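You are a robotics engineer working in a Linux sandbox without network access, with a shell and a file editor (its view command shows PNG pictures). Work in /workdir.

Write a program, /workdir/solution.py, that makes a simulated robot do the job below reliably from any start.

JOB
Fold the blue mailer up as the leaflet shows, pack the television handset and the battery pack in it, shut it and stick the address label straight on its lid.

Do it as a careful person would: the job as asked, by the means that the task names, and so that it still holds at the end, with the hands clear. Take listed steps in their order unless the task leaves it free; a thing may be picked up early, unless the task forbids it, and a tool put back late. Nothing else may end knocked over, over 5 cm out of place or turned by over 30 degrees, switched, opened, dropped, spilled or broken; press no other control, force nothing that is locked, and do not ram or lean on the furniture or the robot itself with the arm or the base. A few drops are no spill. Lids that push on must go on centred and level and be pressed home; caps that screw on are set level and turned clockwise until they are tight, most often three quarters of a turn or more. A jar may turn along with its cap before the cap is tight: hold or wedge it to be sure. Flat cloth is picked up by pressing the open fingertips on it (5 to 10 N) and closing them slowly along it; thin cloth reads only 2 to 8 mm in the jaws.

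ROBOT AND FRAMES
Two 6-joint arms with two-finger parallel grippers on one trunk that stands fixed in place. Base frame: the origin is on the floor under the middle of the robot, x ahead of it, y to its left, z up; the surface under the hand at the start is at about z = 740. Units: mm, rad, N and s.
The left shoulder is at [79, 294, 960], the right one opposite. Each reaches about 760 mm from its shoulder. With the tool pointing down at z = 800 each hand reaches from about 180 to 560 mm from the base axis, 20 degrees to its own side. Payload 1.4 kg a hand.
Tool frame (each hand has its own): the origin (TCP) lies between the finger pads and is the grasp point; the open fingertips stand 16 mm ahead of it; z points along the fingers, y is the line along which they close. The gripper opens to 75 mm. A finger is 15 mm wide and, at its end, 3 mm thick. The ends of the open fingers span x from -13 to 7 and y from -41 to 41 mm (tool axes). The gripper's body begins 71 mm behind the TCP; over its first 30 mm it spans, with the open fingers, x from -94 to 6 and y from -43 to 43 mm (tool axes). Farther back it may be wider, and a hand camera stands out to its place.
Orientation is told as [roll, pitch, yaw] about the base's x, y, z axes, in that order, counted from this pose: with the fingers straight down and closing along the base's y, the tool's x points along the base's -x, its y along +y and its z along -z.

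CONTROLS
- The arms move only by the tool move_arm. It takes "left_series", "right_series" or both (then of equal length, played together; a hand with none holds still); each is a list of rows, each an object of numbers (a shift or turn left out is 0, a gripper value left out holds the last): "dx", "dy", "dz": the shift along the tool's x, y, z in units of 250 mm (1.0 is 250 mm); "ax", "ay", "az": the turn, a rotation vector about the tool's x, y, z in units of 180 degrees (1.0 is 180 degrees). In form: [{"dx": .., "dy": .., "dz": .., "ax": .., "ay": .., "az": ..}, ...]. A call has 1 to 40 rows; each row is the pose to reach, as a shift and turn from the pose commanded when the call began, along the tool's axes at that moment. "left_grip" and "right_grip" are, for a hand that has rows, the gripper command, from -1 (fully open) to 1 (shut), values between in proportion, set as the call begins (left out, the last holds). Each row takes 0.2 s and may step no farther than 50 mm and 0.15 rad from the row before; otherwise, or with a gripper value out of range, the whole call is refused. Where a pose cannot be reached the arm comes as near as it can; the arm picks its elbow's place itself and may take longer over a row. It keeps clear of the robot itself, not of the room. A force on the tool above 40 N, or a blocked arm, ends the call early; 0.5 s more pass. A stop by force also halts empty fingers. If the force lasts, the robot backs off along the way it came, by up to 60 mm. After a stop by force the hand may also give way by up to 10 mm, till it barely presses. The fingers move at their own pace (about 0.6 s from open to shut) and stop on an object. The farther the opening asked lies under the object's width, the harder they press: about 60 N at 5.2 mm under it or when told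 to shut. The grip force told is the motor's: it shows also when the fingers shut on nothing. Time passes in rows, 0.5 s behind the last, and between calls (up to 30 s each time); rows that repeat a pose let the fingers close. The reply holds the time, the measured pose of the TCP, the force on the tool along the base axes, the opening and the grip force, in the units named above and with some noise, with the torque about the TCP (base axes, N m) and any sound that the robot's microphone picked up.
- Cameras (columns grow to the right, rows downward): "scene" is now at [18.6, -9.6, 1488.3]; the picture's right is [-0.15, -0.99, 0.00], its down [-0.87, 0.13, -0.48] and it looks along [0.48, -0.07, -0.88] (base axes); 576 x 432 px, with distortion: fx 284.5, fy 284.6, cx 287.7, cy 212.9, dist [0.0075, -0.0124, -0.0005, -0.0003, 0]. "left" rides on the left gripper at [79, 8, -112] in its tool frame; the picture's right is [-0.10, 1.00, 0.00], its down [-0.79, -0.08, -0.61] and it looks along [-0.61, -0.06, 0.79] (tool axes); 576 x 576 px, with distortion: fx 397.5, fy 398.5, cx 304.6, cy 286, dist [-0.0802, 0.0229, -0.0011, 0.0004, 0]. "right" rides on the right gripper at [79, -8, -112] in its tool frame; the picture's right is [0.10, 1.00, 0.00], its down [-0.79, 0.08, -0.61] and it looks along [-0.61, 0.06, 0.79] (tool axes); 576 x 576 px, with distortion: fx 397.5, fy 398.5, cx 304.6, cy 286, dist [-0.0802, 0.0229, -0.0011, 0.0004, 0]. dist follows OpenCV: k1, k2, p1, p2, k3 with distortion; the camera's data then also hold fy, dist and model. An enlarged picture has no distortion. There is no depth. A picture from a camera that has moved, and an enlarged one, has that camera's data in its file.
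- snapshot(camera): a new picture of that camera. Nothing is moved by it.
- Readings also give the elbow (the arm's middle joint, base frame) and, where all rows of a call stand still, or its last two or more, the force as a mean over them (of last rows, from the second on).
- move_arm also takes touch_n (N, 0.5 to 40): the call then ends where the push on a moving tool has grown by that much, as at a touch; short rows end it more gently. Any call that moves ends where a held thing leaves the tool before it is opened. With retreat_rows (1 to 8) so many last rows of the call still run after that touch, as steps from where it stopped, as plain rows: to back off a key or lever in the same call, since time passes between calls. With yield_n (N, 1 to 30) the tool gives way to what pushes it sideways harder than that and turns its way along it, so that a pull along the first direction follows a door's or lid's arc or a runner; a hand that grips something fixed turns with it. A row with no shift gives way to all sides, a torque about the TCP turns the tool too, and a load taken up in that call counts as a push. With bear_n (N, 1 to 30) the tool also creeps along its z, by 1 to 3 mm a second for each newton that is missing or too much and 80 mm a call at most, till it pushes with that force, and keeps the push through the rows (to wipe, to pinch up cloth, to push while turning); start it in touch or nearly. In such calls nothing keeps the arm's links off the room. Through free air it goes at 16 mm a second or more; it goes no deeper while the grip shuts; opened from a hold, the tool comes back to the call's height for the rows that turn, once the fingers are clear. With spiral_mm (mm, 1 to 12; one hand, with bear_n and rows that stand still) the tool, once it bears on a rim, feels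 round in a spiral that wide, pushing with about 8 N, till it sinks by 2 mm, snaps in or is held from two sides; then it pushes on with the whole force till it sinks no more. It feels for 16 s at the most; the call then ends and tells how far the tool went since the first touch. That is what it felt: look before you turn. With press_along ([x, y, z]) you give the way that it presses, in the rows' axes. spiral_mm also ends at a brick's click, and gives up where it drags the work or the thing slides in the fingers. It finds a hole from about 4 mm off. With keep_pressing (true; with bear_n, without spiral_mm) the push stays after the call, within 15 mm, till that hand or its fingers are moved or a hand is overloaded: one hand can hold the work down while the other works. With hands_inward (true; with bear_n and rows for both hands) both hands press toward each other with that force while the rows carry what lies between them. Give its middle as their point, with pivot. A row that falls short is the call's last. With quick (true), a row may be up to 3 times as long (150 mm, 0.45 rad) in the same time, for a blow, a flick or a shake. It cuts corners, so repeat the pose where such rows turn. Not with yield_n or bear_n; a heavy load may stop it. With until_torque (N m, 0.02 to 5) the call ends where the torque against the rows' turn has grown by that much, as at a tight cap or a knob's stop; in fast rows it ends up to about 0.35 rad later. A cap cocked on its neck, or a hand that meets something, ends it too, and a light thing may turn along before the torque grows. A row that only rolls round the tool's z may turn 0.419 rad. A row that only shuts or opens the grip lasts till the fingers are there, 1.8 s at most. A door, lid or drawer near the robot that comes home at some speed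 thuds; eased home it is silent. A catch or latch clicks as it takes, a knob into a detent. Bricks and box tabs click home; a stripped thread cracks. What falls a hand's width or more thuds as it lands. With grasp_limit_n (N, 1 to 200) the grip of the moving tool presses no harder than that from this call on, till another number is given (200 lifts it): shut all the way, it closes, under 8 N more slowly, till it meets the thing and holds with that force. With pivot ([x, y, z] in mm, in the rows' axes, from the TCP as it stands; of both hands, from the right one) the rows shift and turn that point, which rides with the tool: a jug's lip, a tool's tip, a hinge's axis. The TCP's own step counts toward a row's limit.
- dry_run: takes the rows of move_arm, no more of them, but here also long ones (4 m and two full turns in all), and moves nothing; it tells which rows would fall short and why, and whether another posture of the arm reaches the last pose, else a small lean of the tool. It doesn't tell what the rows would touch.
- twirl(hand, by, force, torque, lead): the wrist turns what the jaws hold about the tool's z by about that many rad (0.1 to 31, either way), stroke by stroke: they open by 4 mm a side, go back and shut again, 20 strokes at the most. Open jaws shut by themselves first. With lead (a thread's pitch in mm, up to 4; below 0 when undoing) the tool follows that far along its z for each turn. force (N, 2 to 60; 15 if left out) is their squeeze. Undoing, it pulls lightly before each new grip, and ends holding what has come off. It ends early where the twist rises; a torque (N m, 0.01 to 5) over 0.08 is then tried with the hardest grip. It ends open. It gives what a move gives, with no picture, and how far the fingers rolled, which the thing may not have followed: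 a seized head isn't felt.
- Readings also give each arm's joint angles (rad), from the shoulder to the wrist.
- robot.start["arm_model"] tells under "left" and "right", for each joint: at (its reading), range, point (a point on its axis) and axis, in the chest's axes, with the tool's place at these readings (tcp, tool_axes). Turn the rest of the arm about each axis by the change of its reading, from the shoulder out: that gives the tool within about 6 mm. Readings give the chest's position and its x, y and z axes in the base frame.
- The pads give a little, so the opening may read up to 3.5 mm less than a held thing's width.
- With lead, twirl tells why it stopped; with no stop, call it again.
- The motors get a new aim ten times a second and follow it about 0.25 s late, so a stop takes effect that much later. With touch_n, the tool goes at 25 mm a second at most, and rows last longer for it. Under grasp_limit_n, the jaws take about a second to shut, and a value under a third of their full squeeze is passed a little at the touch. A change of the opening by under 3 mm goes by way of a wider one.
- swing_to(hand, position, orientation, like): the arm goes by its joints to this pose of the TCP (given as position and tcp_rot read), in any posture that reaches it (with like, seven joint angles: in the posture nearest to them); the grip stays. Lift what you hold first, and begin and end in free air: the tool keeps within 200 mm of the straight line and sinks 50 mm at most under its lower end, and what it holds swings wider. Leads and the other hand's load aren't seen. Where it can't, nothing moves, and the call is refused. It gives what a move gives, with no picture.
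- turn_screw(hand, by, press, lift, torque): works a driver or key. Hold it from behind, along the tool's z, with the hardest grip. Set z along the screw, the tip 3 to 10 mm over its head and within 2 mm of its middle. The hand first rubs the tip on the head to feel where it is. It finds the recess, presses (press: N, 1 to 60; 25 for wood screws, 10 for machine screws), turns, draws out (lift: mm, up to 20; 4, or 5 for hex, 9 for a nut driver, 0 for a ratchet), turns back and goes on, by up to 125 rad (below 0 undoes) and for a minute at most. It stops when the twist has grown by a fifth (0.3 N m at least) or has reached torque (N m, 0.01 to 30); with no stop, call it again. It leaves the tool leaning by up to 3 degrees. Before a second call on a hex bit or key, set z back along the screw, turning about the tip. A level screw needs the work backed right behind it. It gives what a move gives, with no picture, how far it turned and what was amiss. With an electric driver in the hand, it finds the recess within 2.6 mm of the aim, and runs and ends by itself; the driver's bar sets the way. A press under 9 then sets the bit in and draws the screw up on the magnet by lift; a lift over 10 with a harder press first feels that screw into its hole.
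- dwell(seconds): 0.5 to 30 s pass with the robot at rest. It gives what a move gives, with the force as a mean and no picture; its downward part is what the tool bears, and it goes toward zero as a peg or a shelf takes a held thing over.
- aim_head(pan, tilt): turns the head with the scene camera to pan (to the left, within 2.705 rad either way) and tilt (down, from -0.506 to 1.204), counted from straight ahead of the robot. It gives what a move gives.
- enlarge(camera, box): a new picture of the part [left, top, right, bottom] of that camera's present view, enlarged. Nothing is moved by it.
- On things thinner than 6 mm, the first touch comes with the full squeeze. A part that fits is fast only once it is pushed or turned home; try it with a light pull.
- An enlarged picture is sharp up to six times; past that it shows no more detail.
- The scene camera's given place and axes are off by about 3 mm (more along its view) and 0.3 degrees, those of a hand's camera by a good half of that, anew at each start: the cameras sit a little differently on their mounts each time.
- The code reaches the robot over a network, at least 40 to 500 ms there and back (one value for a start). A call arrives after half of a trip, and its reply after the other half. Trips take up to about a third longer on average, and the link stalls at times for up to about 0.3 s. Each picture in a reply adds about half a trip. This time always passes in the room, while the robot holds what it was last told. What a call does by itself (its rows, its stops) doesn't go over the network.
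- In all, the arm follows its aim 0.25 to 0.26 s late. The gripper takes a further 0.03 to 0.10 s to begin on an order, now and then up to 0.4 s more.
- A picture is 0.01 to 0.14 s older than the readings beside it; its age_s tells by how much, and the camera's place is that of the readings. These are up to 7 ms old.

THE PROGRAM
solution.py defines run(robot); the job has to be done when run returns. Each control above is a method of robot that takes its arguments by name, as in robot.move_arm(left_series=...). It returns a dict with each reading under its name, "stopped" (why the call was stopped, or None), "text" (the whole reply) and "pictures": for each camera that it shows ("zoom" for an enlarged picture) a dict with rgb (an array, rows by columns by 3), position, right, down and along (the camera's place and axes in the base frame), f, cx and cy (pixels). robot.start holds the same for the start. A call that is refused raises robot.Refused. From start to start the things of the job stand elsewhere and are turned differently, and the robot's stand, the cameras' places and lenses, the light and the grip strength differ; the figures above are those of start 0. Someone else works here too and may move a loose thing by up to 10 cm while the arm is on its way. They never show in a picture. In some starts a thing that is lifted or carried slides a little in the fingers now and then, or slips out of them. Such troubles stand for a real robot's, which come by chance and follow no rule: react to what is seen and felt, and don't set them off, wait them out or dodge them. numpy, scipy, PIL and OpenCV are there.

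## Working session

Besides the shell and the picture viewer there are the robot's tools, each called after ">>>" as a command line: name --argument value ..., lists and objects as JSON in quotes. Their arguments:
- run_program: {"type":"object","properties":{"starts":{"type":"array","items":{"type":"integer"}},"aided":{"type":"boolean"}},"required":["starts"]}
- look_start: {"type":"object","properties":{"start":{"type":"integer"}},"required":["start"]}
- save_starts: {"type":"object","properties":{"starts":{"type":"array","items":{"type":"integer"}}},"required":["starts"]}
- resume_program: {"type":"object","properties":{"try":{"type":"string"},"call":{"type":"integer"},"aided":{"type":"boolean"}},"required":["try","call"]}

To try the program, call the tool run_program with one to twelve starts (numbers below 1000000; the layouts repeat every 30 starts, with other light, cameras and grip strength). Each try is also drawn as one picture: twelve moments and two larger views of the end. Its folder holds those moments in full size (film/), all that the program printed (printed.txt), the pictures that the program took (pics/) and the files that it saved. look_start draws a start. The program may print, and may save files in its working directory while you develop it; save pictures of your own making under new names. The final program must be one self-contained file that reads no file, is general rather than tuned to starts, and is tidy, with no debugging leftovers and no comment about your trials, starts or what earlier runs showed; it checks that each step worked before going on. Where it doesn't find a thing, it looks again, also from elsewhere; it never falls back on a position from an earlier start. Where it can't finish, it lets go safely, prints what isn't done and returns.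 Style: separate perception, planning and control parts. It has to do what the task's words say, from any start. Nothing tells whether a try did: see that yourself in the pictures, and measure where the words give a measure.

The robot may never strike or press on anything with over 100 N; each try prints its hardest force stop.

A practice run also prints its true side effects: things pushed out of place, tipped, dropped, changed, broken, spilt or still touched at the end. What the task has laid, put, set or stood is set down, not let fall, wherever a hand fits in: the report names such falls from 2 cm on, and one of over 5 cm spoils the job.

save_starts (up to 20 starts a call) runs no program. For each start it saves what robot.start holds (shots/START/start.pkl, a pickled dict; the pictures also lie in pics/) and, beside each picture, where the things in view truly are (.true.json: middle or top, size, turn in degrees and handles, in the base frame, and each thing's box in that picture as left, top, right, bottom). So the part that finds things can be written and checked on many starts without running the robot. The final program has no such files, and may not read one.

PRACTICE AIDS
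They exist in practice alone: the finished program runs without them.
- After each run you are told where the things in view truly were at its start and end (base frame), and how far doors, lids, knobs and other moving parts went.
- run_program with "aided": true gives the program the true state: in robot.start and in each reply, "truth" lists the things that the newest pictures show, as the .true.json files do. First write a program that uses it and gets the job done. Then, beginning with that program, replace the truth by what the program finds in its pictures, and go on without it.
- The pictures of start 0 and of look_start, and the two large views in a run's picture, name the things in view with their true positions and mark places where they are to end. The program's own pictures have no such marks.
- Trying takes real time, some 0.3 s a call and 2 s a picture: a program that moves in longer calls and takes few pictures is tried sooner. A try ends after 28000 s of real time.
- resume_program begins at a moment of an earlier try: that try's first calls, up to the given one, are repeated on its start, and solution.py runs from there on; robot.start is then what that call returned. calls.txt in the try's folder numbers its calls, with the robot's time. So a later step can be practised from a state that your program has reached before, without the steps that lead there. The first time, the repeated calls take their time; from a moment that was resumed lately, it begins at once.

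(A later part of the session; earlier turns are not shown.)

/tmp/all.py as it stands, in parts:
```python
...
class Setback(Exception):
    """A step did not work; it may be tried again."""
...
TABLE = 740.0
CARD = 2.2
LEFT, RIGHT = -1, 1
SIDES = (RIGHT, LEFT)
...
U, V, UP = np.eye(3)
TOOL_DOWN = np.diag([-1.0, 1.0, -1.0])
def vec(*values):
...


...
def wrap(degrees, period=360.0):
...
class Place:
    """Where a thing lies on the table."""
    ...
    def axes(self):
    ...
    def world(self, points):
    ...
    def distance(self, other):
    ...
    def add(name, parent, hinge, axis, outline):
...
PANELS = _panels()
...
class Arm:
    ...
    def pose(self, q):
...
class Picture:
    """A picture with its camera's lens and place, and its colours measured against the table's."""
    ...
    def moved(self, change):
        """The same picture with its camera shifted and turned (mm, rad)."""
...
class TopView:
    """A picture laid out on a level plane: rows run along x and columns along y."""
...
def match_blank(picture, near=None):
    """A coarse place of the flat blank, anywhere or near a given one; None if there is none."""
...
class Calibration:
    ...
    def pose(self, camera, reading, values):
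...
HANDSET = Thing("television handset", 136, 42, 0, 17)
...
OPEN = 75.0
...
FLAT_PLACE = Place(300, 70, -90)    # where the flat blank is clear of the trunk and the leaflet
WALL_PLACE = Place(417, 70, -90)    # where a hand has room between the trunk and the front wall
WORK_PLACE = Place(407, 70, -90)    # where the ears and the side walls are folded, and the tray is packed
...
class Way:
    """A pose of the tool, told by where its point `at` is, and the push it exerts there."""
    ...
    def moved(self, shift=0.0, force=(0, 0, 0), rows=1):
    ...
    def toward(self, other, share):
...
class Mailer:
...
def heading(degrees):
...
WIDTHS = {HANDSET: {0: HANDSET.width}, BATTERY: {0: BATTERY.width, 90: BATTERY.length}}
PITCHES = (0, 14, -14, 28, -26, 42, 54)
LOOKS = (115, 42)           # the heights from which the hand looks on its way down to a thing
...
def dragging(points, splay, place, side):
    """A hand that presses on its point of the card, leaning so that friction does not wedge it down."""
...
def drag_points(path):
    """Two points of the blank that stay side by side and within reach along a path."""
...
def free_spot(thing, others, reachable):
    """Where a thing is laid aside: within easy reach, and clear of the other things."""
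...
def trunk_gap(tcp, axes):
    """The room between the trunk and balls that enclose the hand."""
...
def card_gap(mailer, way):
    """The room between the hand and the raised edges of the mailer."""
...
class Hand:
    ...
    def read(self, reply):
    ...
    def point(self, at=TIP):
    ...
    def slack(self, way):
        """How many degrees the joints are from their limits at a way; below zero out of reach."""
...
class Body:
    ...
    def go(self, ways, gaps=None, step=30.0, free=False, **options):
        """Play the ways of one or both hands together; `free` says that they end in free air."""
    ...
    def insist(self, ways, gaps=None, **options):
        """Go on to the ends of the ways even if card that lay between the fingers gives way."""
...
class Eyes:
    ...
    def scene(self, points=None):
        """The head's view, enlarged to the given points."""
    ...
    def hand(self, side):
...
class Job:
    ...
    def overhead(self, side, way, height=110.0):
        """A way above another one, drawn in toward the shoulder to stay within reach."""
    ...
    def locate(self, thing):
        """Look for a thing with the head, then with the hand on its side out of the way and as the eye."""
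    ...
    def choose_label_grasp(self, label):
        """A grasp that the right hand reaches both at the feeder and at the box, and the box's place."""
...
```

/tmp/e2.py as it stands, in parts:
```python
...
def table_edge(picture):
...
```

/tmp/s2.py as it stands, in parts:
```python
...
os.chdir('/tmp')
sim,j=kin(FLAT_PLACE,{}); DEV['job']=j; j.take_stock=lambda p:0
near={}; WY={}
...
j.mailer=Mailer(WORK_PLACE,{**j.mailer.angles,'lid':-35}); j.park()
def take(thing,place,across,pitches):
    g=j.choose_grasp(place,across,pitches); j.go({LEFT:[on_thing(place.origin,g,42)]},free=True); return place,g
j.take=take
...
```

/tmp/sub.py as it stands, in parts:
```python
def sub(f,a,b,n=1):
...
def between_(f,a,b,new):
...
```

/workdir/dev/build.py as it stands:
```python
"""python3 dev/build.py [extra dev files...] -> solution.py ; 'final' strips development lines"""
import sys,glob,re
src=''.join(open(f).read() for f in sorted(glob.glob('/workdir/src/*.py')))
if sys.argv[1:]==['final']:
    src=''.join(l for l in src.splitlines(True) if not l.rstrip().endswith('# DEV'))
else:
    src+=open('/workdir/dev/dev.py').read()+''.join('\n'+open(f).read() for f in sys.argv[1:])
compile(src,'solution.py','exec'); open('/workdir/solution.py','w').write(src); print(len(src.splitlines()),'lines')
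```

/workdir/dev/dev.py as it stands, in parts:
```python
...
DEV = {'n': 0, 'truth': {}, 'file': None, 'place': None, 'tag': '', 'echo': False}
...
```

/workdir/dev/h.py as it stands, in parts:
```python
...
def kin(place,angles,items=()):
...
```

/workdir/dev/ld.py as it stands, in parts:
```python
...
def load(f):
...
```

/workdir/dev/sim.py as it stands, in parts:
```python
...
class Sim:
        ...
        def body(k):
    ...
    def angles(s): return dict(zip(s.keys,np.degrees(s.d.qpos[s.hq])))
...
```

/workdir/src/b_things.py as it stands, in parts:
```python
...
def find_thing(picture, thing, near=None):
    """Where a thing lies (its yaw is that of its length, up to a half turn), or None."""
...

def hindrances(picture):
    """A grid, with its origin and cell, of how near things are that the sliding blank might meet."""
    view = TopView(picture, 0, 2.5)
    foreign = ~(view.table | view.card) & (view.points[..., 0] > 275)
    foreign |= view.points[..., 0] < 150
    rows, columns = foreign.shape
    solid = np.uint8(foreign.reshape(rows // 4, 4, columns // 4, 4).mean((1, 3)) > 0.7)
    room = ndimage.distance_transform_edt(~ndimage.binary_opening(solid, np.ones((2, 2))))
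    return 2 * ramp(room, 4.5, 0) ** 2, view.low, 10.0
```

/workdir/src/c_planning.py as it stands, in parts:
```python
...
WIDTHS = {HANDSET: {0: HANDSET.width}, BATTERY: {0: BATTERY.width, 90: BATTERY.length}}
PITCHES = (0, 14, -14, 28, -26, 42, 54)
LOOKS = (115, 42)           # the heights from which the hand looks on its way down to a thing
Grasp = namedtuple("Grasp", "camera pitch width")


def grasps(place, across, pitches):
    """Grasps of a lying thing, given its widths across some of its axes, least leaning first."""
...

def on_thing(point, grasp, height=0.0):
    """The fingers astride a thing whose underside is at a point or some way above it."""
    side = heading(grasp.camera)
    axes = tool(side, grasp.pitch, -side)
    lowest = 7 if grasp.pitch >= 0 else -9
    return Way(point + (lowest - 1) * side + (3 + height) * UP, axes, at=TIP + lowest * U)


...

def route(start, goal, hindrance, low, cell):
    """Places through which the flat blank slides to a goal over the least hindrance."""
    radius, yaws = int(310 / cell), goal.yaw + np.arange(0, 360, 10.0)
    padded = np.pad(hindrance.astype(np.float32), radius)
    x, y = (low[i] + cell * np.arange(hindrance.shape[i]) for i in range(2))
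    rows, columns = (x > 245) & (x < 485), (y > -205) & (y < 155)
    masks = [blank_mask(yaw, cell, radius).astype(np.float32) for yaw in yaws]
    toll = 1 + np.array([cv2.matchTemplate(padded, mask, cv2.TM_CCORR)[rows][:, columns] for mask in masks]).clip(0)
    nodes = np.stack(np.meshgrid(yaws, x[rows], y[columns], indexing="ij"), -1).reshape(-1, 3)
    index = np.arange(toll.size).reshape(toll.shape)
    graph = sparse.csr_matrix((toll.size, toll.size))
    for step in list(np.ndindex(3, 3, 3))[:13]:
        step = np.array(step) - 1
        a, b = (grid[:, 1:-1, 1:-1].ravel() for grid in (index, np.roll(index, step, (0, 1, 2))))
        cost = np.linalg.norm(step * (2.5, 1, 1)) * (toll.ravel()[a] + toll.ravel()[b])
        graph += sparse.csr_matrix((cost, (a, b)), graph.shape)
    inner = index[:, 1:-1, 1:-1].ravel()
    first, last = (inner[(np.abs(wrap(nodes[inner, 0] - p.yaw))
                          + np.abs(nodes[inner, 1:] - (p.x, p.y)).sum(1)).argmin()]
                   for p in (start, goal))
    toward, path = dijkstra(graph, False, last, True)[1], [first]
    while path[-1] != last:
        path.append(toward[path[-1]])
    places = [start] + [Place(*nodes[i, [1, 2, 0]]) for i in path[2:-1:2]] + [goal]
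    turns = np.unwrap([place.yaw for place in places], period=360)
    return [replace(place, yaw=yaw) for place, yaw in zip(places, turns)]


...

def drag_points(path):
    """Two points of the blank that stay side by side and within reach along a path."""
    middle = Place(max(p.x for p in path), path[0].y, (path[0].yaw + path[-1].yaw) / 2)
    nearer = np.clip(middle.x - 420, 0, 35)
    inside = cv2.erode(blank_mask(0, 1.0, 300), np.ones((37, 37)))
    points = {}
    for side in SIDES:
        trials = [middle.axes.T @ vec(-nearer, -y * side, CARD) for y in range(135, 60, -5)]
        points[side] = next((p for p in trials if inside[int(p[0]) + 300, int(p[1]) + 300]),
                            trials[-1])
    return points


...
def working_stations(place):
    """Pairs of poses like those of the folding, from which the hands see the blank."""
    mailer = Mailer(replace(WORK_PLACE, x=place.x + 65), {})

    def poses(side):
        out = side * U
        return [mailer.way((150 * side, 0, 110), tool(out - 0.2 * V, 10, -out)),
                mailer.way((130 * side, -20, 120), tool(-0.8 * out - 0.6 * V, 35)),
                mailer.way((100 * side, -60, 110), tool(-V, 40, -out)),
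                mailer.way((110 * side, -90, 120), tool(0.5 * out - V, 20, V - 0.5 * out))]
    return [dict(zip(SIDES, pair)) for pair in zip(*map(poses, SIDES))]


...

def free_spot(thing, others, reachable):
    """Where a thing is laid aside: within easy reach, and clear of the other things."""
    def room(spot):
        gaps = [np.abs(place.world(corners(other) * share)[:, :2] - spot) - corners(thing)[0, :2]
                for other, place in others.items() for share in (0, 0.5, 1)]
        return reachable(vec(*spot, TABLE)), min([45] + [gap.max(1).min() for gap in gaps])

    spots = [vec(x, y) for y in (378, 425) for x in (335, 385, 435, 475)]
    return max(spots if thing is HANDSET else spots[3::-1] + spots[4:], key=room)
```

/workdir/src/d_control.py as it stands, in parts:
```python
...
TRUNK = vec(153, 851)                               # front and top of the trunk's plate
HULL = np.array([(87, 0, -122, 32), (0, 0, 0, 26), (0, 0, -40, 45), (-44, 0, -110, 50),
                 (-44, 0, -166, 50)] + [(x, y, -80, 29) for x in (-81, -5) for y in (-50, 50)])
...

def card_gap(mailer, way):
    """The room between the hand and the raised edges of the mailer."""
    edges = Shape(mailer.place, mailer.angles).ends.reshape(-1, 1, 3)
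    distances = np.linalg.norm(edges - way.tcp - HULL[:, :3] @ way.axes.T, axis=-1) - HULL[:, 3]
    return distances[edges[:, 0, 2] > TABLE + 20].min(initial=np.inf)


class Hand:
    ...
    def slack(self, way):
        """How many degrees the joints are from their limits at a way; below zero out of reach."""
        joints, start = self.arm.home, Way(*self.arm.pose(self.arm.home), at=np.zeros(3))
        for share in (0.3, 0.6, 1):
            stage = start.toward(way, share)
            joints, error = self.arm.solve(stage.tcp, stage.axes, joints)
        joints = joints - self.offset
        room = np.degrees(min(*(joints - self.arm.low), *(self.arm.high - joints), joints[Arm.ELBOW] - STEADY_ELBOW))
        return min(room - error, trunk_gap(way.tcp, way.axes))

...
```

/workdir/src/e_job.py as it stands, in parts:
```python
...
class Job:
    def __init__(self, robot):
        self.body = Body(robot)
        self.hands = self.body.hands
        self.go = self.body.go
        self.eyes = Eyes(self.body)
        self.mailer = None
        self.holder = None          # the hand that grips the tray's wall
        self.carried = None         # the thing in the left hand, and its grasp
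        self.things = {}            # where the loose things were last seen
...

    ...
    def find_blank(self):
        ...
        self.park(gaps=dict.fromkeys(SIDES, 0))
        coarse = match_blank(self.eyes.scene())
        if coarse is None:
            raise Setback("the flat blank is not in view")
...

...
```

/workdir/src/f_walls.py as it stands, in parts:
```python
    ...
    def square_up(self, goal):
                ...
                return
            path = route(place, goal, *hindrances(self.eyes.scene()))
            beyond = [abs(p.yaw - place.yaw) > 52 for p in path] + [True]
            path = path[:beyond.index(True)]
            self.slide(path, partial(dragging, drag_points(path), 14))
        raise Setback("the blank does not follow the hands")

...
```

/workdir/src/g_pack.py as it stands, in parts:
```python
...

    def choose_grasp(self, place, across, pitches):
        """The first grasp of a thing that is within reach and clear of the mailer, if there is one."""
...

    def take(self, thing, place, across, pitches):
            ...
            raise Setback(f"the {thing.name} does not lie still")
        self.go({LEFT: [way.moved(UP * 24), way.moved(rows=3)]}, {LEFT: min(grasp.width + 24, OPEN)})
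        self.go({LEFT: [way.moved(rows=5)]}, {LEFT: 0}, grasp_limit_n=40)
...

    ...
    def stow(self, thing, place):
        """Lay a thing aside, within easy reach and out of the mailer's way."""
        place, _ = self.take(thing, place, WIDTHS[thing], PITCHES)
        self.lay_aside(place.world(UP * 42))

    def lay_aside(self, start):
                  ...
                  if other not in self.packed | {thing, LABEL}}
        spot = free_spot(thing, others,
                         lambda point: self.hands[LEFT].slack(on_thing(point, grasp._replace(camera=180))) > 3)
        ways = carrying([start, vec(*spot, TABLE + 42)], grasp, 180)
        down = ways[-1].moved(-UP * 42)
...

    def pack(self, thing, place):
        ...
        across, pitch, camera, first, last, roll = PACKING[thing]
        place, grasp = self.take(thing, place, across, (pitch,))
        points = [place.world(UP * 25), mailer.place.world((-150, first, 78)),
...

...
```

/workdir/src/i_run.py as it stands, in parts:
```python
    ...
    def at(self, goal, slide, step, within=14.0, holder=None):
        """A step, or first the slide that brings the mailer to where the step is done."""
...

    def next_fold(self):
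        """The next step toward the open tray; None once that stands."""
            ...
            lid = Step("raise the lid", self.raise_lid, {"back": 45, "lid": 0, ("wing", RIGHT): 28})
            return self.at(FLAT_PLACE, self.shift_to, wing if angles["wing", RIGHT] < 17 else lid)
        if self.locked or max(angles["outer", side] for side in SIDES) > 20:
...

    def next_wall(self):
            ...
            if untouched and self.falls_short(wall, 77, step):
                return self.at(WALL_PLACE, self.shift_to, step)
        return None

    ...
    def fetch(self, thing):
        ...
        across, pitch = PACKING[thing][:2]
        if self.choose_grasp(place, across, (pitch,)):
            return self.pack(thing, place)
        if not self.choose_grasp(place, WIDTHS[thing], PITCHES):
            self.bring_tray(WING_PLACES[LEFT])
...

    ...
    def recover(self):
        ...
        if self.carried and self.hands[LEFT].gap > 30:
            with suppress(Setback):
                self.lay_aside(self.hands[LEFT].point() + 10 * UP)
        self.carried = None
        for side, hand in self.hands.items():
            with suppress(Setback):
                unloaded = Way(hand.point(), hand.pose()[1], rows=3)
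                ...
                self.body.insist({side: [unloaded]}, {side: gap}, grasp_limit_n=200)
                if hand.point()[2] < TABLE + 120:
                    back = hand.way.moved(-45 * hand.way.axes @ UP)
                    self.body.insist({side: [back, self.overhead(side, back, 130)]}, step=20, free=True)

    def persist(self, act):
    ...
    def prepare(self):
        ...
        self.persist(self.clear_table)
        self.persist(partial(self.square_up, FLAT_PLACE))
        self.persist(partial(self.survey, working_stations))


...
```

```bash
cd /workdir; cat > /tmp/ed1.py <<'E'
exec(open('/workdir/dev/sub.py').read())
T='/workdir/src/b_things.py'; K='/workdir/src/g_pack.py'; H='/workdir/src/h_label.py'; R='/workdir/src/i_run.py'
sub(T,'''def hindrances(picture):
    """A grid, with its origin and cell, of how near things are that the sliding blank might meet."""
    view = TopView(picture, 0, 2.5)
    foreign = ~(view.table | view.card) & (view.points[..., 0] > 275)
''','''def table_edge(picture):
    """The x of the table's front edge, which runs across the robot."""
    view = TopView(picture, 0, 2.0, (150, -400), (380, 400))
    share = (view.table | view.card).mean(1)
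    return view.points[np.flatnonzero(share < share.max() / 2).max(initial=0), 0, 0]


def hindrances(picture, edge):
    """A grid, with its origin and cell, of how near things are that the sliding blank might meet."""
    view = TopView(picture, 0, 2.5)
    foreign = ~(view.table | view.card) & (view.points[..., 0] > edge + 15)
''')
sub(P,'''def route(start, goal, hindrance, low, cell):
    """Places through which the flat blank slides to a goal over the least hindrance."""''','''def on_table(place, edge, room):
    """A place, moved away from the robot if it needs more room from the table's edge."""
    return replace(place, x=max(place.x, edge + room))


def route(start, goal, edge, hindrance, low, cell):
    """Places through which the flat blank slides to a goal over the least hindrance."""''')
sub(P,"rows, columns = (x > 245) & (x < 485),","rows, columns = (x > max(edge + 35, 245)) & (x < 485),")
sub(P,'''def drag_points(path):
    """Two points of the blank that stay side by side and within reach along a path."""''','''def drag_points(path, edge):
    """Two points of the blank that stay side by side, on the table and within reach along a path."""''')
sub(P,'''        trials = [middle.axes.T @ vec(-nearer, -y * side, CARD) for y in range(135, 60, -5)]
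''','''        widest = middle.axes.T @ vec(-nearer, -135 * side, CARD)
        overhang = max(edge + 12 - min(place.world(widest)[0] for place in path), 0)
        trials = [middle.axes.T @ vec(overhang - nearer, -y * side, CARD) for y in range(135, 60, -5)]
''')
sub(P,"mailer = Mailer(replace(WORK_PLACE, x=place.x + 65), {})","mailer = Mailer(replace(WORK_PLACE, x=min(place.x + 65, WORK_PLACE.x)), {})")
sub(P,"def free_spot(thing, others, reachable):","def free_spot(thing, others, edge, reachable):")
sub(P,"spots = [vec(x, y) for y in (378, 425) for x in (335, 385, 435, 475)]","spots = [vec(max(edge + 75, 335) + x, y) for y in (378, 425) for x in (0, 50, 100, 140)]")
sub(W,'''            path = route(place, goal, *hindrances(self.eyes.scene()))''','''            path = route(place, goal, self.edge, *hindrances(self.eyes.scene(), self.edge))''')
sub(W,"drag_points(path)","drag_points(path, self.edge)")
sub(J,'''        self.mailer = None
''','''        self.edge = None            # the x of the table's front edge
        self.mailer = None
''')
sub(J,'''        coarse = match_blank(self.eyes.scene())
''','''        overview = self.eyes.scene()
        self.edge, coarse = table_edge(overview), match_blank(overview)
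''')
sub(R,'''            return self.at(FLAT_PLACE, self.shift_to, wing if angles["wing", RIGHT] < 17 else lid)''','''            return self.at(self.flat_place(), self.shift_to, wing if angles["wing", RIGHT] < 17 else lid)''')
sub(R,'''    def next_fold(self):''','''    def flat_place(self):
        return on_table(FLAT_PLACE, self.edge, 60)

    def next_fold(self):''')
sub(R,"return self.at(WALL_PLACE, self.shift_to, step)","return self.at(on_table(WALL_PLACE, self.edge, 125), self.shift_to, step)")
sub(R,"partial(self.square_up, FLAT_PLACE)","partial(self.square_up, self.flat_place())")
# grasps and raking
sub(P,'''Grasp = namedtuple("Grasp", "camera pitch width")


def grasps(place, across, pitches):''','''RAKE = 90.0                 # how far the fingers draw in a thing that no grasp reaches
Grasp = namedtuple("Grasp", "camera pitch width beyond", defaults=[0.0])


def grasps(across, pitches, place):''')
sub(P,'''def on_thing(point, grasp, height=0.0):
    """The fingers astride a thing whose underside is at a point or some way above it."""''','''def rakes(thing, place):
    """Ways to set the fingers behind a far thing's long side, given like grasps."""
    camera = 180 + wrap(place.yaw - 90, 180)
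    return [Grasp(camera, pitch, thing.length / 2, thing.width / 2 + 28) for pitch in sorted(PITCHES)
            if pitch > 0 and place.x > WORK_PLACE.x + RAKE]


def on_thing(point, grasp, height=0.0):
    """The fingers astride a thing, or beyond it, whose underside is at a point or some way above it."""''')
sub(P,"return Way(point + (lowest - 1) * side + (3 + height) * UP,","return Way(point + (lowest - 1 - grasp.beyond) * side + (3 + height) * UP,")
between_(K,"    def choose_grasp(self","        self.go({LEFT: [way.moved(UP * 24), way.moved(rows=3)]}",'''    def choose_grasp(self, place, offers):
        """The first grasp offered for a place that is within reach and clear of the mailer, if any."""
        for grasp in offers(place):
            way = on_thing(place.origin, grasp)
            room = min(card_gap(self.mailer, self.overhead(LEFT, way, height)) for height in (0, *LOOKS))
            if room > 5 and self.hands[LEFT].slack(way) > 6:
                return grasp
        return None

    def approach(self, thing, place, offers):
        """Go down toward a thing, looking on the way; tell its place and the grasp."""
        heights = LOOKS
        for _ in range(6):
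            grasp = self.choose_grasp(place, offers)
            if grasp is None:
                raise Setback(f"the {thing.name} is out of reach")
            if not heights:
                return place, grasp
            above = self.overhead(LEFT, on_thing(place.origin, grasp), heights[0])
            self.go({LEFT: [above]}, {LEFT: OPEN}, step=45, free=True)
            seen = find_thing(self.eyes.hand(LEFT), thing, place)
            if seen is None:
                raise Setback(f"the {thing.name} is no longer where it was")
            heights = heights[1:] if seen.distance(place) < 30 else LOOKS
            place = seen
        raise Setback(f"the {thing.name} does not lie still")

    def rake_in(self, thing, place):
        """Draw a thing toward the robot with the open fingers behind it."""
        place, grasp = self.approach(thing, place, partial(rakes, thing))
        way = on_thing(place.origin, grasp)
        drawn = way.moved(RAKE * heading(grasp.camera))
        self.go({LEFT: [way.moved(UP * 24), way.moved(rows=3), drawn]}, {LEFT: min(grasp.width, OPEN)}, step=12)
        self.go({LEFT: [drawn.toward(way, 0.15), self.overhead(LEFT, drawn)]}, free=True)

    def take(self, thing, place, offers):
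        """Grip a thing; tell its place and the grasp."""
        place, grasp = self.approach(thing, place, offers)
        way = on_thing(place.origin, grasp)
''')
sub(K,'''        place, _ = self.take(thing, place, WIDTHS[thing], PITCHES)
''','''        offers = partial(grasps, WIDTHS[thing], PITCHES)
        if not self.choose_grasp(place, offers):
            self.rake_in(thing, place)
            place = self.locate(thing)
        place, _ = self.take(thing, place, offers)
''')
sub(K,"self.take(thing, place, across, (pitch,))","self.take(thing, place, partial(grasps, across, (pitch,)))")
sub(R,"self.choose_grasp(place, across, (pitch,))","self.choose_grasp(place, partial(grasps, across, (pitch,)))")
sub(R,"self.choose_grasp(place, WIDTHS[thing], PITCHES)","self.choose_grasp(place, partial(grasps, WIDTHS[thing], PITCHES))")
sub(K,'''        spot = free_spot(thing, others,
                         lambda point: self.hands[LEFT].slack(on_thing(point, grasp._replace(camera=180))) > 3)
''','''
        def reachable(point):
            way = on_thing(point, grasp._replace(camera=180))
            return self.hands[LEFT].slack(way) > 3 and trunk_gap(way.tcp - 45 * way.axes @ UP, way.axes) > 28

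        spot = free_spot(thing, others, self.edge, reachable)
''')
sub(C,"return min(room - error, trunk_gap(way.tcp, way.axes))","return min(room - error, trunk_gap(way.tcp, way.axes), trunk_gap(*self.arm.pose(joints)))")
E
python3 /tmp/ed1.py; cat dev/sub.py; sed -n 1,75p src/g_pack.py; cat dev/aided.py; cat dev/r15.py
```

```text
def sub(f,a,b,n=1):
    f={'G':'a_geometry','B':'b_perception','P':'c_planning','C':'d_control','J':'e_job','W':'f_walls'}.get(f,f); f=f if '/' in f else f'/workdir/src/{f}.py'
    s=open(f).read(); assert a in s,(f,a); open(f,'w').write(s.replace(a,b) if n==0 else s.replace(a,b,n))
def between_(f,a,b,new):
    f={'G':'a_geometry','B':'b_perception','P':'c_planning','C':'d_control','J':'e_job','W':'f_walls'}.get(f,f); f=f if '/' in f else f'/workdir/src/{f}.py'
    s=open(f).read(); i=s.index(a); k=s.index(b,i+1) if b else len(s); open(f,'w').write(s[:i]+new+s[k:])

G,B,P,C,J,W="GBPCJW"

    # ---- packing ----

    def choose_grasp(self, place, offers):
        """The first grasp offered for a place that is within reach and clear of the mailer, if any."""
        for grasp in offers(place):
            way = on_thing(place.origin, grasp)
            room = min(card_gap(self.mailer, self.overhead(LEFT, way, height)) for height in (0, *LOOKS))
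            if room > 5 and self.hands[LEFT].slack(way) > 6:
                return grasp
        return None

    def approach(self, thing, place, offers):
        """Go down toward a thing, looking on the way; tell its place and the grasp."""
        heights = LOOKS
        for _ in range(6):
            grasp = self.choose_grasp(place, offers)
            if grasp is None:
                raise Setback(f"the {thing.name} is out of reach")
            if not heights:
                return place, grasp
            above = self.overhead(LEFT, on_thing(place.origin, grasp), heights[0])
            self.go({LEFT: [above]}, {LEFT: OPEN}, step=45, free=True)
            seen = find_thing(self.eyes.hand(LEFT), thing, place)
            if seen is None:
                raise Setback(f"the {thing.name} is no longer where it was")
            heights = heights[1:] if seen.distance(place) < 30 else LOOKS
            place = seen
        raise Setback(f"the {thing.name} does not lie still")

    def rake_in(self, thing, place):
        """Draw a thing toward the robot with the open fingers behind it."""
        place, grasp = self.approach(thing, place, partial(rakes, thing))
        way = on_thing(place.origin, grasp)
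        drawn = way.moved(RAKE * heading(grasp.camera))
        self.go({LEFT: [way.moved(UP * 24), way.moved(rows=3), drawn]}, {LEFT: min(grasp.width, OPEN)}, step=12)
        self.go({LEFT: [drawn.toward(way, 0.15), self.overhead(LEFT, drawn)]}, free=True)

    def take(self, thing, place, offers):
        """Grip a thing; tell its place and the grasp."""
        place, grasp = self.approach(thing, place, offers)
        way = on_thing(place.origin, grasp)
        self.go({LEFT: [way.moved(UP * 24), way.moved(rows=3)]}, {LEFT: min(grasp.width + 24, OPEN)})
        self.go({LEFT: [way.moved(rows=5)]}, {LEFT: 0}, grasp_limit_n=40)
        if abs(self.hands[LEFT].gap + 1.5 - grasp.width) > 4.5:
            self.let_go(OPEN)
            raise Setback(f"the fingers missed the {thing.name}")
        self.carried = thing, grasp
        return place, grasp

    def let_go(self, gap):
        way, self.carried = self.hands[LEFT].way, None
        self.go({LEFT: [way.moved(rows=3)]}, {LEFT: min(gap, OPEN)}, grasp_limit_n=200)
        self.go({LEFT: [way.moved(-85 * way.axes @ UP)]})

    def stow(self, thing, place):
        """Lay a thing aside, within easy reach and out of the mailer's way."""
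        offers = partial(grasps, WIDTHS[thing], PITCHES)
        if not self.choose_grasp(place, offers):
            self.rake_in(thing, place)
            place = self.locate(thing)
        place, _ = self.take(thing, place, offers)
        self.lay_aside(place.world(UP * 42))

    def lay_aside(self, start):
        thing, grasp = self.carried
        others = {other: place for other, place in self.things.items()
                  if other not in self.packed | {thing, LABEL}}

        def reachable(point):
            way = on_thing(point, grasp._replace(camera=180))
            return self.hands[LEFT].slack(way) > 3 and trunk_gap(way.tcp - 45 * way.axes @ UP, way.axes) > 28

        spot = free_spot(thing, others, self.edge, reachable)
        ways = carrying([start, vec(*spot, TABLE + 42)], grasp, 180)
from copy import deepcopy
def biased(j,name='blue mailer'):
    t=true_place(name); b=getattr(j,'frames',None)
    if not b: return t
    T,E=Place(*b[:3]),Place(*b[3:]); return Place(*E.world(T.local(t.origin))[:2],t.yaw+E.yaw-T.yaw)
def save_look(j,pictures,kind,**more):
    P=[dict(png=cv2.imencode('.png',p.raw['rgb'])[1],data={k:v for k,v in p.raw.items() if k!='rgb'},position=p.position,axes=p.axes) for p in pictures]
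    pickle.dump(dict(pictures=P,truth=deepcopy(DEV['truth']),n=DEV['n'],bias=None,frames=getattr(j,'frames',None),hands={s:(h.pose(),h.gap) for s,h in j.hands.items()},**more),open(f"{kind}_{DEV['n']:04d}.pkl",'wb'))
_init=Picture.__init__
def _pinit(self,data): _init(self,data); self.raw=data
Picture.__init__=_pinit
_look=Job.look
def aided_look(self, expected={}):
    if type(self.body.robot).__name__ == 'Sim':
        self.body.call('snapshot', camera='scene'); self.mailer = Mailer(true_place(), true_angles()); DEV['place'] = self.mailer.place; return
    DEV['n0']=DEV['n']; return _look(self,expected)
Job.look = aided_look
def fresh_truth(): return {k:a for k,a in true_angles().items() if DEV['truth'].get('blue mailer '+TRUTHNAME[k],{}).get('n',-1)>DEV['n0']}
def seen(j,pictures,expected,place,angles,agreement):
    m=j.mailer; save_look(j,pictures,'look',prior=(dict(vars(m.place)),dict(m.angles)),expected=expected,holder=j.holder,n0=DEV['n0'],got=(dict(vars(place)),angles))
    o=f"## ({place.x:.0f},{place.y:.0f},{place.yaw:.0f}) {agreement:.2f}"; T={}
    if 'blue mailer' in DEV['truth']:
        t=biased(j); e=vec(place.x-t.x,place.y-t.y,wrap(place.yaw-t.yaw)); T=fresh_truth(); tilt=DEV['truth']['blue mailer'].get('tilt')
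        if np.abs(e*(1,1,1.5)).max()>2.5: o+=f' err{e}'
        if tilt: o+=f' tilt{tilt}'
    A=true_angles(); P=dict(zip(CREASES,pack_angles(A)))
    for k,a in zip(CREASES,pack_angles(angles)):
        off=k in T and abs(a-P[k])>6
        if off or abs(a-dict(zip(CREASES,pack_angles(m.angles)))[k])>3 or k in expected: o+=f' {SHORT[k]}={a:.0f}'+(f'!{P[k]:.0f}' if off else '')+(f"(t{A['top',k[1]]:.0f})" if k[0]=='inner' and k in T and a>20 else '')
    log(o)
def mend(j):
    m=j.mailer; DEV['place']=m.place
    if 'blue mailer' not in DEV['truth']: return
    t=biased(j); T=fresh_truth(); A=true_angles()
    if t.distance(m.place)>12 or abs(wrap(t.yaw-m.place.yaw))>6: log('!!! wrong place')
    for k,a,b in zip(CREASES,pack_angles(m.angles),pack_angles(A)):
        if k in T and abs(a-b)>20:
            log('!!! wrong',SHORT[k])
DEV['seen']=seen; DEV['mend']=mend
_find=find_thing
def find_thing(picture,thing,near=None):
    got=_find(picture,thing,near); j=DEV['job']; t=biased(j,thing.name) if thing.name in DEV['truth'] else None
    if t and thing is LABEL: t.yaw-=90
    save_look(j,[picture],'thing',thing=thing.name,near=near and vars(near))
    log('   found',thing.name,'near' if near else '',got and (vec(got.x,got.y,got.yaw),t and vec(got.x-t.x,got.y-t.y,wrap(got.yaw-t.yaw,180))))
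    return got
def set_bias(j):
    if 'blue mailer' not in DEV['truth']: return
    t=true_place(); p=j.mailer.place; j.frames=(t.x,t.y,t.yaw,p.x,p.y,t.yaw+wrap(p.yaw-t.yaw)); log('bias',vec(*j.frames[3:])-j.frames[:3])
def things(j):
    for n in('television handset','battery pack','address label'):
        t=DEV['truth'].get(n)
        if t and DEV['n']-t['n']<8 and true_place().distance(true_place(n))<130: log('   ',n,true_place().local(vec(*t['centre'])).round(),round(wrap(t['yaw']-true_place().yaw)),t.get('tilt'))
QUIET=('scene','hand','park','checkpoint','bear','withdraw','calibrate','reach','lift_off','locate','take','grip_tray','release_tray','let_go','lay_aside','twist_ear','fold_wing','fold_flap','grip_wing','release_wing','wait','crease','hold_for')
def after(j,step):
    if 'pack' in step.name or 'label' in step.name: things(j)
    if 'slide' not in step.name: checkpoint(j,str(DEV['n']+1))
    if time.time()-DEV['t0']>DEV.get('cap',4800): raise TimeoutError('cap')
def held(j,picture,grasp,seen):
    save_look(j,[picture],'held',grasp=tuple(grasp),mailer=dict(vars(j.mailer.place))); log('   held',grasp,seen,DEV['truth'].get('address label'))
_prepare=Job.prepare
def prepare(j):
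    DEV['job']=j; _prepare(j); set_bias(j); checkpoint(j,'flat')
Job.prepare=prepare
def begin(): DEV.update(quiet=QUIET,after=after,held=held,t0=time.time()); log(time.ctime())
def rest(j):
    for c in(j.next_fold,j.next_packing,j.next_shutting,j.next_labelling): j.work_through(c)
    j.park()
_run=run
@guarded
def run(robot):
    begin(); _run(robot)
```

```bash
cd /workdir; cat > /tmp/ed2.py <<'E'
exec(open('/workdir/dev/sub.py').read())
K='/workdir/src/g_pack.py'; R='/workdir/src/i_run.py'
sub(K,'''            return self.hands[LEFT].slack(way) > 3 and trunk_gap(way.tcp - 45 * way.axes @ UP, way.axes) > 28
''','''            room = min(trunk_gap(way.tcp - back * way.axes @ UP, way.axes) for back in (0, 45, 85))
            return self.hands[LEFT].slack(way) > 3 and room > TRUNK_ROOM
''')
sub(C,'''HULL = np.array(''','''TRUNK_ROOM = 25.0                                   # what a hand keeps from it where it has the choice
HULL = np.array(''')
sub(C,'''def card_gap(mailer, way):''','''def off_trunk(way):
    """A way, moved outward if it is near the trunk."""
    return way.moved(U * max(TRUNK_ROOM - trunk_gap(way.tcp, way.axes), 0))


def card_gap(mailer, way):''')
sub(R,'''                if hand.point()[2] < TABLE + 120:
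                    back = hand.way.moved(-45 * hand.way.axes @ UP)
                    self.body.insist({side: [back, self.overhead(side, back, 130)]}, step=20, free=True)
''','''            with suppress(Setback):
                if hand.point()[2] < TABLE + 120:
                    back = off_trunk(hand.way.moved(-45 * hand.way.axes @ UP))
                    self.body.insist({side: [back, off_trunk(self.overhead(side, back, 130))]}, step=20, free=True)
''')
E
python3 /tmp/ed2.py; python3 dev/build.py dev/aided.py dev/r15.py; cat > /tmp/b4.py <<'E'
exec(open('/workdir/dev/ld.py').read())
os.chdir('/tmp')
sim,j=kin(WORK_PLACE,{}); DEV['job']=j
ax=Rotation.from_euler('xyz',[0.007,-0.408,0.008]).as_matrix()@TOOL_DOWN
print('failed pose gap',trunk_gap(vec(309.4,382,752.6),ax))
for pitch in PITCHES:
    o=[]
    for x in (335,385,435,475,523):
        way=on_thing(vec(x,378,TABLE),Grasp(180,pitch,42))
        o.append(f"{min(trunk_gap(way.tcp-b*way.axes@UP,way.axes) for b in(0,45,85)):4.0f}/{j.hands[LEFT].slack(way):3.0f}")
    print(pitch,*o)
j.mailer=Mailer(Place(384,-11,-67),dict.fromkeys(PANELS,0.0))
for thing,yaws in((HANDSET,(90,115,140,165,190,215,240)),):
    print(thing.name,yaws)
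    for y in (100,200,290,400,500):
        o=[]
        for x in (560,590,620,650,680,710):
            s=[]
            for yaw in yaws:
                p=Place(x,y,yaw)
                g=j.choose_grasp(p,partial(grasps,WIDTHS[thing],PITCHES)); r=None if g else j.choose_grasp(p,partial(rakes,thing))
                s.append(f'{g.pitch:3d}' if g else f'r{r.pitch:2d}' if r else '  -')
            o.append(''.join(s))
        print(y,' |'.join(o),flush=True)
E
python3 /tmp/b4.py
```

```text
2832 lines
failed pose gap -3.853051154228069
0   70/ 56  118/ 52  167/ 45  207/ 37  255/ 11
14   34/ 34   84/ 52  131/ 66  169/ 61  216/ 45
-14  110/ 40  158/ 31  206/ 21  246/ -0  293/-90
28   -6/  9   40/ 36   82/ 49  119/ 59  165/ 67
-26  145/ 24  193/ 12  241/-48  280/-141  328/-230
42  -37/ -7  -13/ 22   36/ 34   76/ 43  124/ 56
54  -73/-14  -33/ 13   17/ 23   57/ 33  105/ 44
television handset (90, 115, 140, 165, 190, 215, 240)
100 -14 28 28 28 28 28r28 | 54 28 28 28 28 42r42 |r42 42 28 28 42 42r42 |r54 54 42 42 42 54r54 |  -  - 54 42 54  -r54 |  -  - 54 54 54  -  -
200   0 14 14 14 14 14  0 |r28 28 28 28 28 28-14 |r42 42 28 28 28 28r42 |r42 54 42 28 42 42r42 |r54r54 42 42 42 54r54 |  -  - 54 42 54  -  -
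290   0  0 14 14 14 14 14 |r28  0 14 14 14 14-14 |r42-14 28 28 28 28-14 |r42r42 42 28 28 42 54 |r54r54 42 42 42 42r54 |r54  - 54 42 42 54  -
400   0  0 14 14 14 14 14 |r28-26 28 28 28 28 28 |r42r42 28 28 28 28 28 |r42r42 42 42 28 42 42 |r54r54 54 42 42 42 54 |  -  -  - 54 42 54  -
500 -14r28 28 28 28 28 28 | 54r42 42 28 28 28 28 |r42r42 54 42 28 28 42 |r54r54r54 42 42 42 42 |  -r54  - 54 42 42 54 |  -  -  -  - 54 54  -
```

```bash
cd /workdir; python3 - <<'E'
exec(open('/workdir/dev/sub.py').read())
sub(P,"PITCHES = (0, 14, -14, 28, -26, 42, 54)","PITCHES = (0, 14, -14, 28, -26, 40, 47)")
E
python3 dev/build.py dev/aided.py dev/r15.py; cat > /tmp/b5.py <<'E'
exec(open('/workdir/dev/ld.py').read())
import json,sys
os.chdir('/tmp')
near={}
def log(*a):
    if str(a[0]).strip()=='NEAR':
        for k,v in a[1].items(): near[k]=min(near.get(k,99),v[0])
def pic(f):
    d=json.load(open(f+'.json')); d['rgb']=np.array(Image.open(f+'.png').convert('RGB')); return Picture(d)
seen_=set()
for r in sorted(glob.glob('/workdir/runs/08[6-9]_start*'))[::-1]:
    s=int(r.split('start')[1])%30
    fs=sorted(glob.glob(r+'/pics/*_scene.png'))
    if s in seen_ or len(fs)<2: continue
    seen_.add(s)
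    p=pic(fs[min(2,len(fs)-1)][:-4]); edge=table_edge(p); place=match_blank(p)
    if place is None: print(s,'none'); continue
    sim,j=kin(place,{}); j.edge=edge; goal=j.flat_place(); o=f'{s} edge {edge} {vec(place.x,place.y,place.yaw)}'
    for k in range(5):
        if place.distance(goal)<12 and abs(wrap(place.yaw-goal.yaw))<4: break
        path=route(place,goal,edge,*hindrances(p,edge))
        beyond=[abs(q.yaw-place.yaw)>52 for q in path]+[True]; path=path[:beyond.index(True)]
        pts=drag_points(path,edge); near.clear()
        X=np.array([[q.world(pts[sd]) for q in path] for sd in SIDES])
        sl=min(j.hands[sd].slack(dragging(pts,14,q,sd)) for sd in SIDES for q in (path[0],path[len(path)//2],path[-1]))
        o+=f' | ->{vec(path[-1].x,path[-1].y,path[-1].yaw)} x{X[...,0].min()-edge:.0f}..{X[...,0].max():.0f} span {np.linalg.norm(X[0,0]-X[1,0]):.0f} slack {sl:.0f}'
        place=path[-1]
    print(o,flush=True)
E
python3 /tmp/b5.py
```

```text
2832 lines
0 edge 256.0 [390. -10. -66.] | ->[316.  70. -90.] x32..418 span 270 slack 34
18 edge 258.0 [440. -75.  39.] | ->[420. -40.   0.] x108..456 span 240 slack 27 | ->[370.  20. -50.] x68..464 span 240 slack 29 | ->[318.  70. -90.] x24..406 span 210 slack 34
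29 edge 188.0 [ 375. -155.  141.] | ->[ 380. -130.  180.] x142..445 span 235 slack 25 | ->[ 370. -130.  220.] x146..416 span 235 slack 32 | ->[300.  70. 270.] x66..406 span 170 slack 32
28 edge 302.0 [530.  50. 147.] | ->[430.  60. 190.] x57..536 span 240 slack 26 | ->[390.  70. 230.] x43..457 span 225 slack 26 | ->[362.  70. 270.] x24..426 span 210 slack 33
27 edge 178.0 [ 280. -100. -123.] | ->[300.  70. -90.] x65..337 span 260 slack 36
26 edge 252.0 [420. -95.  39.] | ->[420. -40. -10.] x112..476 span 235 slack 26 | ->[380.   0. -50.] x90..458 span 245 slack 28 | ->[312.  70. -90.] x24..416 span 210 slack 33
25 edge 202.0 [ 360. -215. -117.] | ->[300.  70. -90.] x66..398 span 270 slack 20
24 edge 310.0 [ 495. -165.  -48.] | ->[370.  70. -90.] x24..527 span 232 slack 27
23 edge 246.0 [355. -85. -69.] | ->[306.  70. -90.] x35..380 span 270 slack 41
22 edge 208.0 [ 395. -135.  -60.] | ->[300.  70. -90.] x57..430 span 270 slack 31
21 edge 308.0 [ 465.  -30. -102.] | ->[368.  70. -90.] x15..450 span 240 slack 34
20 edge 308.0 [ 440.  -30. -105.] | ->[368.  70. -90.] x23..440 span 270 slack 30
3 edge 188.0 [295. -40. -99.] | ->[300.  70. -90.] x96..323 span 270 slack 47
17 edge 204.0 [450. -75. 114.] | ->[420.   0. 150.] x161..448 span 205 slack 32 | ->[400.  20. 190.] x164..452 span 230 slack 31 | ->[350.  40. 240.] x97..449 span 235 slack 29 | ->[300.  70. 270.] x61..385 span 270 slack 41
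13 edge 252.0 [435.   5. -39.] | ->[312.  70. -90.] x25..486 span 216 slack 30
11 edge 186.0 [ 260. -155.  -75.] | ->[300.  70. -90.] x56..318 span 270 slack 30
10 edge 204.0 [ 385.  -60. -114.] | ->[300.  70. -90.] x68..413 span 270 slack 33
8 edge 210.0 [ 370.   10. -120.] | ->[300.  70. -90.] x55..405 span 270 slack 37
7 edge 206.0 [390. -70. -99.] | ->[300.  70. -90.] x83..401 span 270 slack 35
16 edge 200.0 [435. -65.  -9.] | ->[350.  10. -60.] x91..467 span 230 slack 27 | ->[300.  70. -90.] x65..385 span 270 slack 40
15 edge 252.0 [420. -25. -66.] | ->[312.  70. -90.] x32..448 span 270 slack 28
5 edge 252.0 [ 465. -100. -123.] | ->[312.  70. -90.] x24..480 span 226 slack 25
14 edge 200.0 [370. -90. -69.] | ->[300.  70. -90.] x75..395 span 270 slack 38
19 edge 252.0 [340. -25. -99.] | ->[312.  70. -90.] x49..353 span 270 slack 45
12 edge 202.0 [ 345.    5. -120.] | ->[300.  70. -90.] x63..380 span 270 slack 41
9 edge 180.0 [ 270. -180. -111.] | ->[300.  70. -90.] x65..332 span 270 slack 25
6 edge 208.0 [ 375.   15. -105.] | ->[300.  70. -90.] x74..393 span 270 slack 39
2 edge 254.0 [455. -10. -78.] | ->[314.  70. -90.] x18..429 span 215 slack 31
1 edge 208.0 [345. -80. -99.] | ->[300.  70. -90.] x81..356 span 270 slack 43
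```

```bash
cd /workdir; python3 - <<'E'
s=open('/tmp/s2.py').read()
s=s.replace("sim,j=kin(FLAT_PLACE,{}); DEV['job']=j;","EDGE=float(sys.argv[1]) if len(sys.argv)>1 else 200; sim,j=kin(on_table(FLAT_PLACE,EDGE,60),{}); j.edge=EDGE; DEV['job']=j;")
s=s.replace("def take(thing,place,across,pitches):\n    g=j.choose_grasp(place,across,pitches)","def take(thing,place,offers):\n    g=j.choose_grasp(place,offers)")
open('/tmp/s2.py','w').write(s)
E
(python3 /tmp/s2.py 312 > /tmp/o1.txt 2>&1 &) ; cat > /tmp/b6.py <<'E'
exec(open('/workdir/dev/ld.py').read())
import json
os.chdir('/tmp')
sim,j=kin(WORK_PLACE,{}); DEV['job']=j
for s in range(30):
    out={}
    for f in glob.glob(f'/workdir/shots/{s}/pics/*.true.json'):
        for t in json.load(open(f))['things']: out[t['name']]=t
    t=out.get('address label'); o=f'{s} '
    if t:
        p=Place(*t['centre'][:2],180+wrap(t['yaw']-90,180))
        try: g,pl=j.choose_label_grasp(p); o+=f'{vec(p.x,p.y,p.yaw)} {tuple(g)} {pl.yaw}'
        except Setback as e: o+=f'{p} {e}'
    for n in('television handset','battery pack'):
        t=out.get(n); o+=f"  {n[:3]} {t and (t['centre'][:2],t['yaw'])}"
    print(o,flush=True)
E
python3 /tmp/b6.py; sleep 20; cat /tmp/o1.txt
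```

```text
0 [ 371. -361.  211.] (-1, 42, 0) -58  tel ([396.0, 305.0], 27.0)  bat ([649.0, 237.0], 107.0)
1 [ 335. -378.  162.] (1, 42, 18) -92  tel ([296.0, 227.0], 150.0)  bat ([430.0, 250.0], -5.0)
2 [ 475. -355.  211.] (-1, 42, 0) -58  tel ([390.0, 417.0], -121.0)  bat ([581.0, 280.0], 14.0)
3 [ 296. -366.  195.] (-1, 58, 18) -75  tel ([328.0, 278.0], 74.0)  bat ([427.0, 212.0], -49.0)
4 [ 372. -452.  184.] (-1, 42, 0) -58  tel ([252.0, 123.0], -55.0)  bat ([431.0, 110.0], 4.0)
5 [ 402. -470.  175.] (1, 42, 0) -92  tel ([547.0, 149.0], 46.0)  bat ([434.0, 173.0], 87.0)
6 [ 429. -281.  164.] (1, 42, 0) -92  tel ([347.0, 368.0], 106.0)  bat ([528.0, 411.0], -6.0)
7 [ 358. -464.  155.] (1, 42, 18) -92  tel ([358.0, 300.0], 136.0)  bat ([279.0, 124.0], 176.0)
8 [ 361. -296.  163.] (1, 42, 0) -92  tel ([320.0, 468.0], 167.0)  bat ([576.0, 234.0], -147.0)
9 [ 348. -474.  184.] (-1, 42, 0) -58  tel ([372.0, 304.0], -107.0)  bat ([513.0, 99.0], 63.0)
10 [ 412. -429.  187.] (-1, 42, 0) -58  tel ([292.0, 161.0], 113.0)  bat ([402.0, 254.0], 79.0)
11 [ 383. -522.  213.] (-1, 42, 0) -58  tel ([308.0, 177.0], -165.0)  bat ([457.0, 99.0], -8.0)
12 [ 346. -385.  192.] (-1, 42, 0) -58  tel ([392.0, 389.0], -19.0)  bat ([561.0, 272.0], 100.0)
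13 [ 413. -287.  181.] (1, 42, 0) -92  tel ([407.0, 414.0], 82.0)  bat ([373.0, 268.0], 160.0)
14 [ 327. -414.  166.] (1, 42, 34) -75  tel ([350.0, 249.0], -118.0)  bat ([458.0, 133.0], -131.0)
15 [ 425. -375.  170.] (1, 42, 0) -92  tel ([454.0, 353.0], 38.0)  bat ([337.0, 358.0], -22.0)
16 [ 357. -322.  149.] (1, 42, 0) -92  tel ([487.0, 359.0], -2.0)  bat ([279.0, 207.0], -132.0)
17 [ 388. -365.  201.] (-1, 42, 0) -58  tel ([393.0, 498.0], 137.0)  bat ([385.0, 361.0], -93.0)
18 [ 480. -360.  216.] (-1, 42, 0) -58  tel ([426.0, 359.0], -77.0)  bat ([645.0, 282.0], 160.0)
19 [ 426. -299.  190.] (1, 42, 0) -92  tel ([586.0, 404.0], -23.0)  bat ([577.0, 236.0], 178.0)
20 [ 470. -360.  159.] (1, 42, 0) -92  tel ([396.0, 326.0], -25.0)  bat ([580.0, 382.0], 166.0)
21 [ 488. -388.  216.] (-1, 42, 0) -58  tel ([629.0, 204.0], 165.0)  bat ([552.0, 300.0], -48.0)
22 [ 294. -404.  157.] (1, 42, 34) -75  tel ([423.0, 303.0], 83.0)  bat ([540.0, 129.0], 90.0)
23 [ 446. -454.  207.] (-1, 42, 0) -58  tel ([599.0, 244.0], 88.0)  bat ([640.0, 378.0], 116.0)
24 [ 424. -371.  155.] (1, 42, 0) -92  tel ([438.0, 250.0], -89.0)  bat ([574.0, 205.0], -83.0)
25 [ 403. -514.  197.] (-1, 42, 0) -58  tel ([395.0, 247.0], 161.0)  bat ([391.0, 93.0], -105.0)
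26 [ 478. -309.  182.] (1, 42, 0) -92  tel ([402.0, 470.0], 20.0)  bat ([445.0, 359.0], 8.0)
27 [ 355. -467.  191.] (-1, 42, 0) -58  tel ([390.0, 313.0], 41.0)  bat ([542.0, 201.0], -65.0)
28 [ 497. -348.  194.] (1, 42, 0) -92  tel ([343.0, 332.0], 105.0)  bat ([498.0, 260.0], -114.0)
29 [ 335. -510.  197.] (-1, 42, 0) -58  tel ([249.0, 167.0], -163.0)  bat ([378.0, 174.0], -3.0)
--- raise a wing  Trying to raise a wing: the right hand does not reach [548. -78. 815.].
!!! setback the right hand does not reach [548. -78. 815.]  {'withdraw': 411}
--- raise the lid  Trying to raise the lid: the right hand does not reach [525. -92. 850.].
!!! setback the right hand does not reach [525. -92. 850.]  {'recover': 411, 'withdraw': 411}
--- slide the mailer to fold the back wall   {'withdraw': 410}
--- fold the back wall   {'withdraw': 410}
--- fold the front wall  Trying to fold the front wall: the right hand does not reach [559.  35. 824.].
!!! setback the right hand does not reach [559.  35. 824.]  {'right elbow prop_front_wall': 49, 'withdraw': 410}
--- slide the mailer to free the left back ear   {'withdraw': 410}
--- free the left back ear   {'hold_for_ears': 410, 'nudge_back_ear': 408, 'withdraw': 410}
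--- fold the left ears   {'hold_for_ears': 410, 'withdraw': 410}
--- free the right back ear   {'withdraw': 410}
--- fold the right ears   {'right elbow twist_ear': 39, 'withdraw': 410}
--- raise the right wall   {'withdraw': 410}
--- lock the right wall   {'withdraw': 410}
--- raise the left wall   {'iron_ridge': 401, 'withdraw': 412}
--- lock the left wall  {'arms': 0} {'withdraw': 410}
--- pack the television handset   {'withdraw': 410}
--- pack the battery pack   {'withdraw': 410}
--- slide the mailer to fold the tuck flap   
--- fold the tuck flap   
--- slide the mailer to turn the right wing   
--- turn the right wing  {'arms': -8} 
--- slide the mailer to crease the right wing   
--- crease the right wing   
--- slide the mailer to turn the left wing   
--- slide the mailer to turn the left wing   
--- turn the left wing  {'arms': -13} 
--- slide the mailer to crease the left wing   
--- crease the left wing   
--- slide the mailer to crease the lid   
--- crease the lid   
--- tuck the lid in   
--- find the label   
--- slide the mailer to stick the label on   
--- stick the label on   
--- rub the label down   
press lid
{}
pack battery
    [-307.  -22.   46.] [0. 0. 0.]
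    [ -0. -16.  82.] [0. 0. 0.]
    [ -0. -29.   7.] [ 0.  0. -3.]
    [ -0. -18.   7.] [ 0.   1.2 -0.5]
    [ -0. -18.   7.] [ 0.  0. -1.]
    [ -0. -18.   7.] [0. 0. 0.]
    [ -0. -36.  90.] [0. 0. 0.]
```

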